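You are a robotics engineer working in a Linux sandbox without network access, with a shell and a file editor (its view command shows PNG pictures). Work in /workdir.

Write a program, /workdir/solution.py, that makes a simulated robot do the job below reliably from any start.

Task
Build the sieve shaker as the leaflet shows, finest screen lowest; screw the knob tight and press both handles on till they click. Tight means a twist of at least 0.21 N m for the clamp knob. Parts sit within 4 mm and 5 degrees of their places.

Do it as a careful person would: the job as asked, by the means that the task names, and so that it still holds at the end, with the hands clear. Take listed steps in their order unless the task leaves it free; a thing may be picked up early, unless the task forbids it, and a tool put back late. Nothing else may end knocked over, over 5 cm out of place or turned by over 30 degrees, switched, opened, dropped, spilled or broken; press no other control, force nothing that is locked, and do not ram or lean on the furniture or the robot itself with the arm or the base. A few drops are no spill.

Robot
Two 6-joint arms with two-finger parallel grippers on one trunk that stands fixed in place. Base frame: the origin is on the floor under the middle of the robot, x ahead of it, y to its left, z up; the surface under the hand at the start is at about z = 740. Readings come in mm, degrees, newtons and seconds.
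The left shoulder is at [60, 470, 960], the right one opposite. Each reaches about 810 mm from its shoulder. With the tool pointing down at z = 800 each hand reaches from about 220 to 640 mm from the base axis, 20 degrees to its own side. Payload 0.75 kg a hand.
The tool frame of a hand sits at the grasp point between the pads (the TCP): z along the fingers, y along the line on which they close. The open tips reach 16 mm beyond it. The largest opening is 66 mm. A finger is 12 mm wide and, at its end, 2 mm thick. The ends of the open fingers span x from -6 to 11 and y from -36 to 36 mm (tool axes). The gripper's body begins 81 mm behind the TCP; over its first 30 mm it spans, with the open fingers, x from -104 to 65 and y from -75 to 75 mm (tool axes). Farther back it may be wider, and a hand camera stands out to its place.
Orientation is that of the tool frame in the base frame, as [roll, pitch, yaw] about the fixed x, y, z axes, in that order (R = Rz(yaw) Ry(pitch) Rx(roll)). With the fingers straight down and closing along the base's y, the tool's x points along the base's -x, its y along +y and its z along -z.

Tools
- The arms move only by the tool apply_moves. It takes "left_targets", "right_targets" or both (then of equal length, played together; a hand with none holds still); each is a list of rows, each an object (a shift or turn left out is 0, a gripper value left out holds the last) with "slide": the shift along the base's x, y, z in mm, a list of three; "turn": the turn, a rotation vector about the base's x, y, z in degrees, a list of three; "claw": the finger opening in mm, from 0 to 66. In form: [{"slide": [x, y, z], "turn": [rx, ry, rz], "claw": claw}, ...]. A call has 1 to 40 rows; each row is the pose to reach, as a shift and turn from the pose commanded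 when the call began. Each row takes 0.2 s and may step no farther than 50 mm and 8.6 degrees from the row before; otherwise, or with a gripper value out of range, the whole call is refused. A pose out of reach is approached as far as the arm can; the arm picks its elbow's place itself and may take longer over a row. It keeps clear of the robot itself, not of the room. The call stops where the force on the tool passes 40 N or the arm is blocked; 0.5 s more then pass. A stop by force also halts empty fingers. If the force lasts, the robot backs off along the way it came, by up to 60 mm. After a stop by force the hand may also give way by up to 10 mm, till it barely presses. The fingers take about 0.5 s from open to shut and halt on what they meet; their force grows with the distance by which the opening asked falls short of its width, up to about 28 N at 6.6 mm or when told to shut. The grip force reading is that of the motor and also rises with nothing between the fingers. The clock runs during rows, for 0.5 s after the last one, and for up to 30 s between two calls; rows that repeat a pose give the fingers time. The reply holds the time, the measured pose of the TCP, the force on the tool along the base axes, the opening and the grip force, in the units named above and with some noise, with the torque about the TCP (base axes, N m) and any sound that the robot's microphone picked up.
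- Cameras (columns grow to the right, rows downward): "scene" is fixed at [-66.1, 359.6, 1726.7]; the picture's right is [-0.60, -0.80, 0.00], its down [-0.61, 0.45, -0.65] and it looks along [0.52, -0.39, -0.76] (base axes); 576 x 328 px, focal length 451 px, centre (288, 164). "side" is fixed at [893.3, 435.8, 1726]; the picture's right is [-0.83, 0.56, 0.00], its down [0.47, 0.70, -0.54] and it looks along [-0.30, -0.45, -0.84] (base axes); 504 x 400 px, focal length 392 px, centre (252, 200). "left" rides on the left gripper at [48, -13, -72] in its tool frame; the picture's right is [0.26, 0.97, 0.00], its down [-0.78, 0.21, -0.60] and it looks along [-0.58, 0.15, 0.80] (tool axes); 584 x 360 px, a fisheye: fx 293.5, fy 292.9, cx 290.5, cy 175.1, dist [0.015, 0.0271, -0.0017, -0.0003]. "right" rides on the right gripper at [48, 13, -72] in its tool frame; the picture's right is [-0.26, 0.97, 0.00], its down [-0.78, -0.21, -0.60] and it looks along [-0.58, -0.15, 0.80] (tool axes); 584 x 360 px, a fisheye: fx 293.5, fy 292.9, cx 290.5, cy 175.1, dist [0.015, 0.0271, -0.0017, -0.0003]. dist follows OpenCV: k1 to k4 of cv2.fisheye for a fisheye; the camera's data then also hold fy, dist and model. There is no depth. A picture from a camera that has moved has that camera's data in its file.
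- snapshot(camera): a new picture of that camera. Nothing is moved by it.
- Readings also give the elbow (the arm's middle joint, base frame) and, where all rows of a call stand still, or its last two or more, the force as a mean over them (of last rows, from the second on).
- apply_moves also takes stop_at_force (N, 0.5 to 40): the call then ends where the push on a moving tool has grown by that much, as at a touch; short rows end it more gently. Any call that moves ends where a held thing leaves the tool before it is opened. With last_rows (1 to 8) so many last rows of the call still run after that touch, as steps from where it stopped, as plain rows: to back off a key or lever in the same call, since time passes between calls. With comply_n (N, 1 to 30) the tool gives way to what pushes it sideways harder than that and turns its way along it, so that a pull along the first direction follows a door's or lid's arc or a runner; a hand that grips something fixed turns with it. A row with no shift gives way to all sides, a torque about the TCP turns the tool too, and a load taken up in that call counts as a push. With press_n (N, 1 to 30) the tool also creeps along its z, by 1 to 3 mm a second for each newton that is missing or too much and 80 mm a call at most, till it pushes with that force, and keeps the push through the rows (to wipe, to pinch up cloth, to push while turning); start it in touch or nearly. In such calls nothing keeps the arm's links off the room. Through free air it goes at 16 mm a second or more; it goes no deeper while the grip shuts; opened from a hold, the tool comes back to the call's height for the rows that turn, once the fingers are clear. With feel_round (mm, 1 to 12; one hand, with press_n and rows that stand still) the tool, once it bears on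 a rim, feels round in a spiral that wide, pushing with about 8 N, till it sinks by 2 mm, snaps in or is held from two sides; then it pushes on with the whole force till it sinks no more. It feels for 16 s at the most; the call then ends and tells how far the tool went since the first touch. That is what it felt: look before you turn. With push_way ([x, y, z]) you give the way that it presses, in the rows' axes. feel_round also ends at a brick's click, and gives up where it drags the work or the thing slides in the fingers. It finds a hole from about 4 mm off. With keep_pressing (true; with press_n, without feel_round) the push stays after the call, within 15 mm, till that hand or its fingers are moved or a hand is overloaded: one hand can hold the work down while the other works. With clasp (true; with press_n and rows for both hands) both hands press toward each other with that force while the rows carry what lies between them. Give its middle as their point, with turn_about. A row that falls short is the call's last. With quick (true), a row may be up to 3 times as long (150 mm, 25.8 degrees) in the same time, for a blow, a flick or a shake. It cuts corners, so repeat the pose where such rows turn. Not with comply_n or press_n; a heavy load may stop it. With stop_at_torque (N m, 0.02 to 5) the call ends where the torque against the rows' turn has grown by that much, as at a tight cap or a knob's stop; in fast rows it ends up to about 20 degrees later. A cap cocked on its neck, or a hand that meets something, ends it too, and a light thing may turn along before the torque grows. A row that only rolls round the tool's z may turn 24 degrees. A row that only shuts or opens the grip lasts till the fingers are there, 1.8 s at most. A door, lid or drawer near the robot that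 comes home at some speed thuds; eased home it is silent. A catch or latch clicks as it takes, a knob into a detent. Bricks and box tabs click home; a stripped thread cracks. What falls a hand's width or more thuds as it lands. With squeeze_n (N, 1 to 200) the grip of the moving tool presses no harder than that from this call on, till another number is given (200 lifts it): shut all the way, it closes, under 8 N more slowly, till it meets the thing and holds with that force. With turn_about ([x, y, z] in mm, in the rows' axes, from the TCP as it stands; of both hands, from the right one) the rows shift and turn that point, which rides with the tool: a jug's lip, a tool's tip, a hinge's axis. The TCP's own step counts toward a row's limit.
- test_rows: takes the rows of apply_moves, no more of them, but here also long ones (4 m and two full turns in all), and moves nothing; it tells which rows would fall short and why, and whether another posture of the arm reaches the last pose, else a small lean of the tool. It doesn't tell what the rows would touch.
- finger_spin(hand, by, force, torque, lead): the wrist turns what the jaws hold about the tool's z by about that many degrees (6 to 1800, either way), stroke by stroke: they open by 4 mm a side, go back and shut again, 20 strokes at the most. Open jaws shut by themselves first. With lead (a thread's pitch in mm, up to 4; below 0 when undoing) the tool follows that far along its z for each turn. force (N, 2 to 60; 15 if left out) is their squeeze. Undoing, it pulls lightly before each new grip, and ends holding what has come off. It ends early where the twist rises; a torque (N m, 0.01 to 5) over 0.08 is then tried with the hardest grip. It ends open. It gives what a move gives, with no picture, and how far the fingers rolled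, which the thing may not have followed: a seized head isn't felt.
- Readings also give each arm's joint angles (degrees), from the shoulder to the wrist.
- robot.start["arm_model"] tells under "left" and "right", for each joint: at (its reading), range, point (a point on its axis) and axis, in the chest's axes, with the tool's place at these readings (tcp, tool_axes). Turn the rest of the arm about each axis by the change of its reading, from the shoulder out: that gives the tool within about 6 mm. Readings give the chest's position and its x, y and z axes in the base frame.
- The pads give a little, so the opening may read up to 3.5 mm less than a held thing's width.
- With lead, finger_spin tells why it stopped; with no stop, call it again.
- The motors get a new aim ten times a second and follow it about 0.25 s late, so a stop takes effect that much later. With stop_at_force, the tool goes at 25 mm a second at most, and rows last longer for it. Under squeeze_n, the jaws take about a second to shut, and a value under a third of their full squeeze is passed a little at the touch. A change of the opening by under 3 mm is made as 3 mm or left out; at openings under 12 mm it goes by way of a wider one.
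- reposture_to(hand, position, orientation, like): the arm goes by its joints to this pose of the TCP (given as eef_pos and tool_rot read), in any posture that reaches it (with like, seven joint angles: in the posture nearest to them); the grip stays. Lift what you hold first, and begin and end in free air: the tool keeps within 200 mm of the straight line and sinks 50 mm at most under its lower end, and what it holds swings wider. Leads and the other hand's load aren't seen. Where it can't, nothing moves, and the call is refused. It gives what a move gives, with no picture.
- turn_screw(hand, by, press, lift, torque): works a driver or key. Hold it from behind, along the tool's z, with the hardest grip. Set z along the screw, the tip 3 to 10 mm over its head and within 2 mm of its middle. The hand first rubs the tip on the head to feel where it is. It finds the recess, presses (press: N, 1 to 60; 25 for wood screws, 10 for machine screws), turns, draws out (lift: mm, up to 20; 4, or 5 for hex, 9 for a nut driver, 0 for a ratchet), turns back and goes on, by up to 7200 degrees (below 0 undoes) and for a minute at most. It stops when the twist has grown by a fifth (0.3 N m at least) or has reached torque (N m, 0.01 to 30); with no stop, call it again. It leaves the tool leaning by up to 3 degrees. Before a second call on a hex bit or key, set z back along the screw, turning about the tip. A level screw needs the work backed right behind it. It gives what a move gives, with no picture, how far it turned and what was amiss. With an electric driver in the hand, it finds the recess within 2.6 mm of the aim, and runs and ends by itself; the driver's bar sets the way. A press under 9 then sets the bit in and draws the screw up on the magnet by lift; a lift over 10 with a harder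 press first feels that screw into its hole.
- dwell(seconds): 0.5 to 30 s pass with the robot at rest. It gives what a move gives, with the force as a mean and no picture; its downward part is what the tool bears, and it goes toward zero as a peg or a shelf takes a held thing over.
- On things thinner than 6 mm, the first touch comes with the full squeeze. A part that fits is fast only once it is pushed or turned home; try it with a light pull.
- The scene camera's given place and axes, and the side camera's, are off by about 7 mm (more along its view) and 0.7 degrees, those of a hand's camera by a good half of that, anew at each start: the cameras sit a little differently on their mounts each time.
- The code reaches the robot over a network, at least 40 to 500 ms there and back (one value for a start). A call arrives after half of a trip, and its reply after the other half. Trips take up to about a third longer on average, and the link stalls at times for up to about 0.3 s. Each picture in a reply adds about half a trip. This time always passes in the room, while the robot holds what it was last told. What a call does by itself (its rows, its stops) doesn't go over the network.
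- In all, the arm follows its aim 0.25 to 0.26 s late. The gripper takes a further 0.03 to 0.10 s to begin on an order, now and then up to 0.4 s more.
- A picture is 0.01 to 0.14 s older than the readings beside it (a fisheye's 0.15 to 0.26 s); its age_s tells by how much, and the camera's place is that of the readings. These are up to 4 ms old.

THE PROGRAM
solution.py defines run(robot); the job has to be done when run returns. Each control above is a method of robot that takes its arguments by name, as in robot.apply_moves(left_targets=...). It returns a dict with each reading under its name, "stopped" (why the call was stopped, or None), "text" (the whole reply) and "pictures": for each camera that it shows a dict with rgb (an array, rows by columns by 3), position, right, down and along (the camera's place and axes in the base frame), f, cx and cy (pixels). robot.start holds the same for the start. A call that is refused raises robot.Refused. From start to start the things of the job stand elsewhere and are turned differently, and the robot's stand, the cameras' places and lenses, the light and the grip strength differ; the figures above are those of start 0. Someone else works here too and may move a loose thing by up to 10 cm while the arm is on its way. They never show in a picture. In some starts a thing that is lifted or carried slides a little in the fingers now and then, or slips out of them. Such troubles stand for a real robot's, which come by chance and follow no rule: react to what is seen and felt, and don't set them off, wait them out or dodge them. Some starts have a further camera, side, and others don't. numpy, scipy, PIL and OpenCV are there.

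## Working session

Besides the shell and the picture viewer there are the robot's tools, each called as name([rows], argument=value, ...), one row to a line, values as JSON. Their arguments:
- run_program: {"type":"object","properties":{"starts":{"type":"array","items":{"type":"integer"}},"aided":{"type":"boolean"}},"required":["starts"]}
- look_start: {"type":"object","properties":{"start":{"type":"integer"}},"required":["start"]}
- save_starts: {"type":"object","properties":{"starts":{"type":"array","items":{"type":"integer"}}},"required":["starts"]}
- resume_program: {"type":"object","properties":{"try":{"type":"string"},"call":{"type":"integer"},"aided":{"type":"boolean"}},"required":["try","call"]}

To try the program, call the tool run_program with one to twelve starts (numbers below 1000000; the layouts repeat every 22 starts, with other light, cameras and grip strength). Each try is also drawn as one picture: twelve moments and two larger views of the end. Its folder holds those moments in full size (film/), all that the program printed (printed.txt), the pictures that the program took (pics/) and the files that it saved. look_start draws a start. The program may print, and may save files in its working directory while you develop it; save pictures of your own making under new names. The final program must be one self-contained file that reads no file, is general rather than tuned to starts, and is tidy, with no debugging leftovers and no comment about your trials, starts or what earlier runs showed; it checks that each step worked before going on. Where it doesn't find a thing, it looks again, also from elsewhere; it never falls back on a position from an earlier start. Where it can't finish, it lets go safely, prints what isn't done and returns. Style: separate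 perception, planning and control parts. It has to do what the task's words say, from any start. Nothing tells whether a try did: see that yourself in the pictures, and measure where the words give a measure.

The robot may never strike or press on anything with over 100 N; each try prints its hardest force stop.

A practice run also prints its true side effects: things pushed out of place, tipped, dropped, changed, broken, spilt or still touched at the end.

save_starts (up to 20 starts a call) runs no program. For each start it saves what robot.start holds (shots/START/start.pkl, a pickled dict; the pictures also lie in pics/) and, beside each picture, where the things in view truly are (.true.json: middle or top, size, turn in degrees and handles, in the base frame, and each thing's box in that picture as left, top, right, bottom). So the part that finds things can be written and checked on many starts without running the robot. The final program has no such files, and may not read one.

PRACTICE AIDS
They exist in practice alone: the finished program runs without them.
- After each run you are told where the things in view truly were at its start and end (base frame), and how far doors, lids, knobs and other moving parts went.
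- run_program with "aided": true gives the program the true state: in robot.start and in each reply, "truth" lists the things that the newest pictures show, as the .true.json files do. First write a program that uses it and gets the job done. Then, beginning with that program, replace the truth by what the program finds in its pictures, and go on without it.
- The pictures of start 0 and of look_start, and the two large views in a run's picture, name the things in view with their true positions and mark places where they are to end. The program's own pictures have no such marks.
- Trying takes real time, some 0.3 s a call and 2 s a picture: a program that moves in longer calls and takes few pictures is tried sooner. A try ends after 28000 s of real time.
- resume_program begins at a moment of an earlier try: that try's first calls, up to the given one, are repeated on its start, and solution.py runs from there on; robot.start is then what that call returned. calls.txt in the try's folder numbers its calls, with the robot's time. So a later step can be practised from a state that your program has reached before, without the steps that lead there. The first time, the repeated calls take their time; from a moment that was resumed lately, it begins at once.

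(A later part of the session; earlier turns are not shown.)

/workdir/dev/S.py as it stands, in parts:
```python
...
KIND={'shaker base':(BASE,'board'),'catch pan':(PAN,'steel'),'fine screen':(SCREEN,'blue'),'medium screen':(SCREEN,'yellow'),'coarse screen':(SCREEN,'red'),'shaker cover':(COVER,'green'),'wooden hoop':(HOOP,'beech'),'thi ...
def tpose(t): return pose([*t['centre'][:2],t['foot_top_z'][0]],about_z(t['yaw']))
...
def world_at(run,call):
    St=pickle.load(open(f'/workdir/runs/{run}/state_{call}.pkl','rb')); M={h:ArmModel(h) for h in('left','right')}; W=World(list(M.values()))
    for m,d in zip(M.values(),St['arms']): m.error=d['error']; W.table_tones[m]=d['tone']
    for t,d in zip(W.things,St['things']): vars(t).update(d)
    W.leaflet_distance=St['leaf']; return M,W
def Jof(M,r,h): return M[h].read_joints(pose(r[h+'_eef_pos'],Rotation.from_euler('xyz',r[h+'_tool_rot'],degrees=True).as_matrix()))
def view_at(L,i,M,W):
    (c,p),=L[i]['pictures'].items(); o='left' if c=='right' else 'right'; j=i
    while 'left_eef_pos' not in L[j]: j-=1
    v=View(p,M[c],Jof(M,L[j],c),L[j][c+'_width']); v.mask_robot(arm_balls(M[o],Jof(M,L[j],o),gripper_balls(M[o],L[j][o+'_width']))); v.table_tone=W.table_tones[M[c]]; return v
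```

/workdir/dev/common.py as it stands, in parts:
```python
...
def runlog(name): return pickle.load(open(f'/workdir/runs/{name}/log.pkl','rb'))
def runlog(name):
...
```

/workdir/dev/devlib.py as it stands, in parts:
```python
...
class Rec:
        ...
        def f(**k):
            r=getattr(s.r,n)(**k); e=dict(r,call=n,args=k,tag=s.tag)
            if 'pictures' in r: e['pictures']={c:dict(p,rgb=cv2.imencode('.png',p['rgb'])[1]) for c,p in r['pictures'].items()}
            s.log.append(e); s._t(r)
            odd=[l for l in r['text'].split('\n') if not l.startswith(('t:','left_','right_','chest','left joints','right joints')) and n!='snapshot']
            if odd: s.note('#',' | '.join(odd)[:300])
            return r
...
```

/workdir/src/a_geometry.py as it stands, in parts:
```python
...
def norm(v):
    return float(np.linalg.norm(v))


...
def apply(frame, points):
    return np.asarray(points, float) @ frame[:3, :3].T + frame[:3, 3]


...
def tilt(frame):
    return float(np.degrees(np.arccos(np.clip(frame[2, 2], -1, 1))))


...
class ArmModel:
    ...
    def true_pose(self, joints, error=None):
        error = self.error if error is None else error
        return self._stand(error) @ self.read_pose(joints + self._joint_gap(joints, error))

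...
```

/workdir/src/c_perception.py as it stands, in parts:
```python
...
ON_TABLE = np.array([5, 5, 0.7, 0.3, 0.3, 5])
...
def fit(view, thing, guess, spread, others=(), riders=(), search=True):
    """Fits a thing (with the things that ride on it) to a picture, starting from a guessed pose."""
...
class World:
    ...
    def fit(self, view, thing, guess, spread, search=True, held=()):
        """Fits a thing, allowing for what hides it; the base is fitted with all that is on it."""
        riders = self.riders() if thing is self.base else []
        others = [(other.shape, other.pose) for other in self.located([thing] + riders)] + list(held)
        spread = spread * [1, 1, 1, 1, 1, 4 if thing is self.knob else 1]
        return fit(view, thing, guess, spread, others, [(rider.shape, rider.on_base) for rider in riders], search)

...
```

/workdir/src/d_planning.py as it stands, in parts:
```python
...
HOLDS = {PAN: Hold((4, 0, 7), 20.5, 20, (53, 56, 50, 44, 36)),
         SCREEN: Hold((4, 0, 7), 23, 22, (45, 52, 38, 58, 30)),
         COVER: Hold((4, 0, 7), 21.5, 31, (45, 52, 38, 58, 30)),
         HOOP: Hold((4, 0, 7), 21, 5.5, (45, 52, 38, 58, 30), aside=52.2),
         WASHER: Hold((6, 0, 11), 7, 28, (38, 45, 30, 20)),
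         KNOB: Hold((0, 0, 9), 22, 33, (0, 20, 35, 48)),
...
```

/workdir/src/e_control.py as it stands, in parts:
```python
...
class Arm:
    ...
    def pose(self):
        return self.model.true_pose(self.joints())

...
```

```bash
cd /workdir/runs; for s in 0 3 6; do echo start $s; grep " load " 019_start$s/notes.txt | sed 's/ e=.*w=/ w=/; s/load d=//' | tr '\n' ';'; echo; grep -E "TROUBLE|heard" 019_start$s/notes.txt | cut -c1-150; done; cd ../dev; python -c "
from S import *
for run in ('019_start3','019_start4','019_start6'):
  L=runlog(run); last={}
  print(run)
  for i,r in enumerate(L):
    for t in r.get('truth',[]):
      if t['foot_top_z'][0]<743 and 'hoop' not in t['name'] and 'handle' not in t['name']:
        c=np.array(t['centre'])
        if t['name'] in last and norm(c-last[t['name']])>8: print(' ',i,r['tag'],t['name'],last[t['name']],c)
        last[t['name']]=c
"; sed -n 108,125p ../runs/019_start3/calls.txt | tr '\n' ';'; sed -n '/== state hoop/,/== state medium/p' ../runs/019_start3/notes.txt | head -12
```

```text
start 0
50 (-0.16 -2.55 1.63 1.48 0.00 -0.00) w=19.10;65 (0.33 0.10 -3.6 -0.51 -0.31 -0.00) w=18.90;87 (0.89 1.91 -3.5 0.38 -0.51 0.00) w=19.60;107 (1.75 -1.17 -0.81 5.1 -1.85 -0.00) w=3.60;126 (-0.08 1.00 0.87 0.57 -0.09 0.00) w=19.60;140 (0.72 0.83 -2.73 -0.23 -0.24 0.00) w=19.50;160 (-0.18 -1.82 0.15 0.06 0.89 -0.00) w=5.00;174 (1.73 -2.11 -1.66 0.32 -1.58 -0.00) w=4.20;192 (0.71 1.04 -1.95 0.19 -0.23 -0.00) w=20.70;
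35 TROUBLE the left arm was stopped: stopped in row 6 (left hand): the held thing left the tool; the commanded pose is now the measured one
206 TROUBLE neither hand can take the hoop
206 TROUBLE neither hand can take the hoop
206 TROUBLE neither hand can take the hoop
206 TROUBLE neither hand can take the hoop
start 3
37 (0.21 -5.1 1.10 -1.42 0.58 -0.00) w=17.80;57 (0.02 0.24 -3.2 -0.17 -0.05 0.00) w=19.70;77 (0.53 -0.92 -0.95 1.02 -0.36 -0.00) w=5.10;97 (-1.00 -0.20 3.2 -0.30 -0.12 0.00) w=19.40;110 (0.14 -0.79 -0.57 0.13 0.03 0.00) w=20.80;131 (-1.52 0.41 -0.66 -0.55 0.61 -0.00) w=4.60;145 (0.76 -1.15 1.20 0.12 -2.04 -0.00) w=3.80;163 (0.17 -0.16 -0.96 0.17 -0.07 -0.00) w=19.70;183 (-1.51 0.33 -0.63 -0.72 0.68 -0.00) w=4.60;197 (0.62 -1.37 1.02 -0.11 -1.59 -0.00) w=3.80;215 (0.10 -0.95 -2.10 0.24 0.12 -0.00) w=30.80;235 (0.13 -0.20 -1.63 -0.02 -0.02 -0.00) w=26.70;254 (-0.05 1.33 0.19 -0.27 0.08 -0.04) w=25.70;
268 TROUBLE neither hand can take the knob
268 TROUBLE neither hand can take the knob
268 TROUBLE neither hand can take the knob
268 TROUBLE neither hand can take the knob
start 6
36 (-0.20 -2.48 -0.35 -0.20 0.47 -0.00) w=18.90;56 (0.01 0.55 -5.8 1.16 0.13 -0.00) w=19.60;76 (0.71 -1.95 2.65 0.52 -2.23 0.00) w=5.10;95 (1.59 0.21 4.4 -0.25 -0.11 0.00) w=19.60;109 (0.08 -0.35 -0.95 0.78 0.11 0.00) w=20.90;134 (2.14 1.67 2.19 0.12 -0.76 0.00) w=4.60;148 (0.43 -1.26 0.17 -0.52 -1.54 0.00) w=3.90;166 (0.06 0.80 0.74 1.07 -0.27 -0.00) w=20.20;186 (1.89 0.51 4.1 -0.84 -1.08 0.00) w=4.10;200 (0.73 -1.07 -0.06 0.09 -1.43 -0.00) w=4.60;218 (-0.01 -0.78 -2.66 0.79 0.09 -0.00) w=30.80;238 (-0.06 0.31 -1.30 0.13 -0.11 -0.00) w=25.80;
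258 TROUBLE neither hand can take the knob
258 TROUBLE neither hand can take the knob
258 TROUBLE neither hand can take the knob
258 TROUBLE neither hand can take the knob
019_start3
  98 medium screen medium screen [361. 251. 756.] [392.  52. 756.]
  263 tow shaker base [ 567. -122.  837.] [ 569. -297.  837.]
019_start4
  36 pan catch pan [498. 136. 755.] [395.  86. 755.]
  110 medium screen medium screen [425. 308. 756.] [395.  86. 756.]
  274 tow shaker base [580. -77. 837.] [ 567. -323.  837.]
019_start6
  96 medium screen medium screen [474. 306. 756.] [408.  49. 755.]
  253 tow shaker base [580. -95. 837.] [ 567. -328.  837.]
108 249.6 s apply_moves;109 255.7 s apply_moves;110 255.8 s snapshot;111 260.1 s apply_moves;112 260.2 s snapshot;113 262.1 s apply_moves;114 267.7 s apply_moves;115 269.1 s apply_moves;116 271.4 s apply_moves;117 272.8 s apply_moves;118 276.5 s apply_moves;119 277.3 s apply_moves;120 278.5 s apply_moves;121 280.6 s apply_moves;122 280.7 s snapshot;123 286.9 s apply_moves;124 290.2 s apply_moves;125 290.4 s snapshot;88 == state hoop t=204
97 load d=(-1.00 -0.20 3.2 -0.30 -0.12 0.00) e=(0.77 0.56) w=19.40
110 load d=(0.14 -0.79 -0.57 0.13 0.03 0.00) e=(0.80 0.56) w=20.80
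112 watch shift=(1.67 0.44 0.28) base=(0.66 0.96 0.27) part=(0.76 0.68) mis=(-1.25 -1.36 0.05)
115 thread miss=(-0.46 -0.26 0.18) miss2=(-0.36 -0.47 -0.12)
118 seat miss=(0.03 -0.52 3.9) tilt=0.21
122 check off=(0.97 -0.87 -0.41) tilt=0.30 p=(0.74 0.68 0.62)
122 == state medium screen t=281
155 == state hoop t=353
163 load d=(0.17 -0.16 -0.96 0.17 -0.07 -0.00) e=(0.79 0.56) w=19.70
165 watch shift=(0.65 0.64 0.98) base=(0.70 0.97 0.24) part=(0.76 0.69) mis=(-1.76 -0.79 0.69)
168 thread miss=(0.33 -0.79 -0.39) miss2=(-0.27 -0.56 0.12)
```

```bash
cd /workdir/dev; cat > t6.py <<'E'
from S import *
import re
for run in ('019_start0','019_start3','019_start4','019_start6'):
  L=runlog(run); M,W=world_at(run,28)
  notes=[(int(l.split()[0]),l) for l in open(f'../runs/{run}/notes.txt') if ' load d' in l]
  for i,r in enumerate(L):
    if r['call']!='apply_moves' or i<28: continue
    for h in ('left','right'):
      T=r['args'].get(h+'_targets')
      if T and len(T)==2 and T[0].get('claw')==0 and r['tag'] not in('screw_knob','tow','mount_handle'):
        th=[t for t in W.things if t.name==r['tag']][0]; hold=HOLDS[th.shape]; tool=M[h].true_pose(Jof(M,r,h)); pad=apply(tool,hold.pad)
        j=i
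        while L[j]['call']!='snapshot': j-=1
        v=view_at(L,j,M,W); tt=[t for t in L[j].get('truth',[]) if KIND.get(t['name'])==(th.shape,th.colour)]
        if not tt: continue
        t=min(tt,key=lambda t:norm(np.array(t['centre'])-pad)); f=fit(v,th,tpose(t),np.array([5,5,4,2,2,5.])); f0=fit(v,th,tpose(t),ON_TABLE)
        n=[l for k,l in notes if k>i][:1]
        print(run[-1],i,h[0],r['tag'][:6].ljust(6),'padz %.1f'%(pad[2]-740-hold.height),'free',f.pose[:3,3]-tpose(t)[:3,3],'t%.1f'%tilt(f.pose),'flat',f0.pose[:3,3]-tpose(t)[:3,3],'J',Jof(M,r,h)[[1,2,3,4]].round(),re.findall(r'd=\((\S+ \S+ \S+)',n[0]) if n else '')
E
python t6.py
```

```text
0 33 l pan    padz 0.9 free [-2.81 -2.79  0.03] t1.3 flat [-2.52 -2.6  -0.02] J [ 43. 104. 110.  32.] ['-0.16 -2.55 1.63']
0 47 l pan    padz -1.0 free [-3.61 -3.77  1.36] t1.2 flat [-2.03 -4.57  0.73] J [ 39. 115. 134.  30.] ['-0.16 -2.55 1.63']
0 61 r pan    padz 1.3 free [-8.56 -2.33 -2.75] t1.2 flat [-9.54 -2.85 -2.33] J [ 59.  66. -75.  29.] ['0.33 0.10 -3.6']
0 83 r fine s padz 0.7 free [-10.45  -2.61  -2.97] t0.4 flat [-10.79  -2.72  -2.76] J [54. 74. 78. 28.] ['0.89 1.91 -3.5']
0 104 r hoop   padz -0.5 free [-11.59   1.14  -2.27] t0.4 flat [-11.94   1.82  -1.81] J [  26.  138. -107.   35.] ['1.75 -1.17 -0.81']
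0 123 l medium padz -0.0 free [-4.17 -1.83  0.82] t0.3 flat [-4.17 -1.81  0.8 ] J [ 34. 116. 105.  27.] ['-0.08 1.00 0.87']
0 136 r medium padz 1.5 free [-9.91 -2.97 -1.66] t0.4 flat [-10.03  -3.01  -1.55] J [ 57.  65. -55.  30.] ['0.72 0.83 -2.73']
0 157 l hoop   padz 1.3 free [-6.03 -2.94  0.36] t0.4 flat [-5.99 -2.92  0.31] J [ 52.  76. -62.  33.] ['-0.18 -1.82 0.15']
0 171 r hoop   padz 2.4 free [-6.14 -3.87 -1.59] t0.3 flat [-6.32 -4.28 -1.34] J [58. 63. 51. 27.] ['1.73 -2.11 -1.66']
0 189 r coarse padz -0.2 free [-10.65  -2.24  -2.18] t0.4 flat [-10.86  -2.18  -2.  ] J [  26.  136. -101.   36.] ['0.71 1.04 -1.95']
3 33 r pan    padz 0.9 free [-2.4   3.25  1.13] t1.0 flat [-2.44  2.92  1.  ] J [55. 75. 82. 30.] ['0.21 -5.1 1.10']
3 54 r fine s padz 1.5 free [-3.4   2.43 -1.69] t0.3 flat [-3.44  2.5  -1.61] J [  45.   97. -103.   31.] ['0.02 0.24 -3.2']
3 74 r hoop   padz 0.2 free [-2.9   1.71 -0.97] t0.4 flat [-2.81  1.51 -0.98] J [  29.  132. -125.   33.] ['0.53 -0.92 -0.95']
3 94 l medium padz -1.3 free [-3.22  0.87 -0.67] t3.2 flat [-3.71  5.24  1.84] J [  27.  136. -107.   40.] ['-1.00 -0.20 3.2']
3 107 r medium padz 2.3 free [-2.87  1.88  0.98] t0.3 flat [-2.78  1.91  0.9 ] J [ 51.  79. -70.  28.] ['0.14 -0.79 -0.57']
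3 128 l hoop   padz 2.9 free [-1.62  6.79  0.4 ] t0.2 flat [-1.52  6.72  0.28] J [ 55.  69. -61.  28.] ['-1.52 0.41 -0.66']
3 142 r hoop   padz 2.4 free [-3.13  2.01  0.5 ] t0.3 flat [-2.94  2.01  0.4 ] J [ 49.  84. -72.  31.] ['0.76 -1.15 1.20']
3 160 r coarse padz 0.8 free [-3.37  1.92 -0.41] t0.3 flat [-3.36  1.91 -0.4 ] J [  28.  133. -103.   38.] ['0.17 -0.16 -0.96']
3 180 l hoop   padz 2.2 free [-2.27  5.76  0.74] t0.2 flat [-2.07  5.68  0.6 ] J [ 58.  63. -57.  29.] ['-1.51 0.33 -0.63']
3 194 r hoop   padz 2.3 free [-3.3   1.57  0.6 ] t0.4 flat [-3.08  1.59  0.5 ] J [ 49.  84. -73.  31.] ['0.62 -1.37 1.02']
3 212 r cover  padz 1.6 free [-2.11  2.51 -0.92] t0.5 flat [-2.27  2.39 -0.73] J [47. 88. 74. 27.] ['0.10 -0.95 -2.10']
3 232 r washer padz 1.9 free [-4.72  3.11  1.  ] t0.1 flat [-4.1   2.54  0.33] J [ 57.  64. -44.  67.] ['0.13 -0.20 -1.63']
4 32 l pan    padz 0.0 free [-4.25  2.9  -1.26] t0.7 flat [-4.99  2.93 -1.08] J [ 43. 103. 109.  33.] ['-0.09 0.23 -1.05']
4 46 r pan    padz 1.1 free [-0.75  6.21 -1.77] t1.0 flat [-2.72  5.18 -1.1 ] J [ 57.  72. -82.  31.] ['0.07 -2.53 -1.99']
4 67 r fine s padz 1.9 free [ 1.76  7.56 -1.02] t0.3 flat [ 1.76  7.58 -0.99] J [ 59.  65. -74.  21.] ['0.00 -0.14 -7.3']
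4 86 r hoop   padz 0.2 free [ 1.9   5.23 -0.95] t0.1 flat [ 1.79  5.58 -0.75] J [  29.  132. -108.   36.] ['1.66 -0.44 2.10']
4 106 l medium padz -1.3 free [-5.    1.88 -0.29] t0.4 flat [-5.05  1.86 -0.25] J [ 29. 131. 102.  37.] ['0.11 0.28 0.89']
4 120 r medium padz 1.3 free [-4.09  4.92 -0.45] t0.1 flat [-4.11  4.92 -0.43] J [ 56.  68. -59.  31.] ['-0.05 0.67 -1.00']
4 140 l hoop   padz 1.3 free [-3.68  6.01 -0.99] t0.2 flat [-3.76  6.12 -0.78] J [ 54.  73. -60.  34.] ['-0.45 0.88 -1.73']
4 154 r hoop   padz 3.9 free [-3.27  4.35 -1.13] t0.2 flat [-3.35  4.22 -1.02] J [55. 69. 53. 27.] ['0.38 -0.66 -1.86']
4 171 r coarse padz 0.5 free [-0.36  5.68 -0.53] t0.2 flat [-0.38  5.69 -0.51] J [  27.  135. -104.   38.] ['-0.03 -0.72 -1.07']
4 191 l hoop   padz 2.0 free [-5.49  4.48 -0.27] t0.1 flat [-5.52  4.47 -0.24] J [53. 74. 66. 32.] ['-0.19 -0.79 -1.13']
4 205 r hoop   padz 2.6 free [-3.66  4.84 -0.3 ] t0.1 flat [-3.71  4.8  -0.26] J [ 55.  70. -60.  27.] ['-0.67 2.40 -4.9']
4 223 r cover  padz -0.0 free [ 1.07  5.88 -0.79] t0.4 flat [ 0.98  5.76 -0.6 ] J [50. 80. 61. 37.] ['0.06 0.66 -0.15']
4 243 r washer padz 1.4 free [-0.54  3.13  0.7 ] t0.1 flat [-0.47  3.65  0.27] J [45. 90. 55. 33.] ['-0.04 -0.18 -1.54']
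6 33 r pan    padz 0.6 free [ 1.13  9.02 -1.18] t0.8 flat [-0.01  7.91 -0.57] J [ 60.  64. -72.  24.] ['-0.20 -2.48 -0.35']
6 53 r fine s padz 0.0 free [10.53  9.5  -0.71] t0.2 flat [10.44  9.46 -0.64] J [46. 89. 78. 30.] ['0.01 0.55 -5.8']
6 73 r hoop   padz -0.9 free [ 9.62  7.26 -0.97] t0.1 flat [ 9.5   7.6  -0.76] J [  29.  130. -104.   39.] ['0.71 -1.95 2.65']
6 92 l medium padz 0.7 free [-8.23  8.04  3.65] t0.4 flat [-7.92  7.76  3.36] J [  31.  125. -110.   30.] ['1.59 0.21 4.4']
6 106 r medium padz 1.3 free [-1.52  6.91  0.46] t0.2 flat [-1.49  6.92  0.44] J [ 52.  75. -62.  32.] ['0.08 -0.35 -0.95']
6 130 l hoop   padz 2.3 free [-0.99 13.37  2.92] t0.3 flat [-0.07 13.33  2.12] J [54. 71. 63. 34.] ['2.14 1.67 2.19']
6 145 r hoop   padz 2.1 free [-0.85  6.49  0.22] t0.0 flat [-0.82  6.5   0.2 ] J [ 54.  71. -57.  28.] ['0.43 -1.26 0.17']
6 163 r coarse padz -0.8 free [7.09 7.   0.02] t0.2 flat [7.04 6.97 0.04] J [ 31. 124. 113.  34.] ['0.06 0.80 0.74']
6 183 l hoop   padz 1.3 free [-7.57 13.21  2.96] t0.6 flat [-6.56 12.03  1.83] J [ 55.  69. -56.  24.] ['1.89 0.51 4.1']
6 197 r hoop   padz 2.7 free [-0.27  6.96  0.24] t0.1 flat [-0.21  6.96  0.21] J [ 54.  71. -56.  28.] ['0.73 -1.07 -0.06']
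6 215 r cover  padz 1.9 free [ 6.65 10.66 -1.09] t0.5 flat [ 6.46 10.5  -0.86] J [50. 80. 70. 31.] ['-0.01 -0.78 -2.66']
6 235 r washer padz 1.7 free [-0.71  7.38  0.62] t0.4 flat [-0.26  7.42  0.17] J [ 44.  87. -36.  32.] ['-0.06 0.31 -1.30']
```

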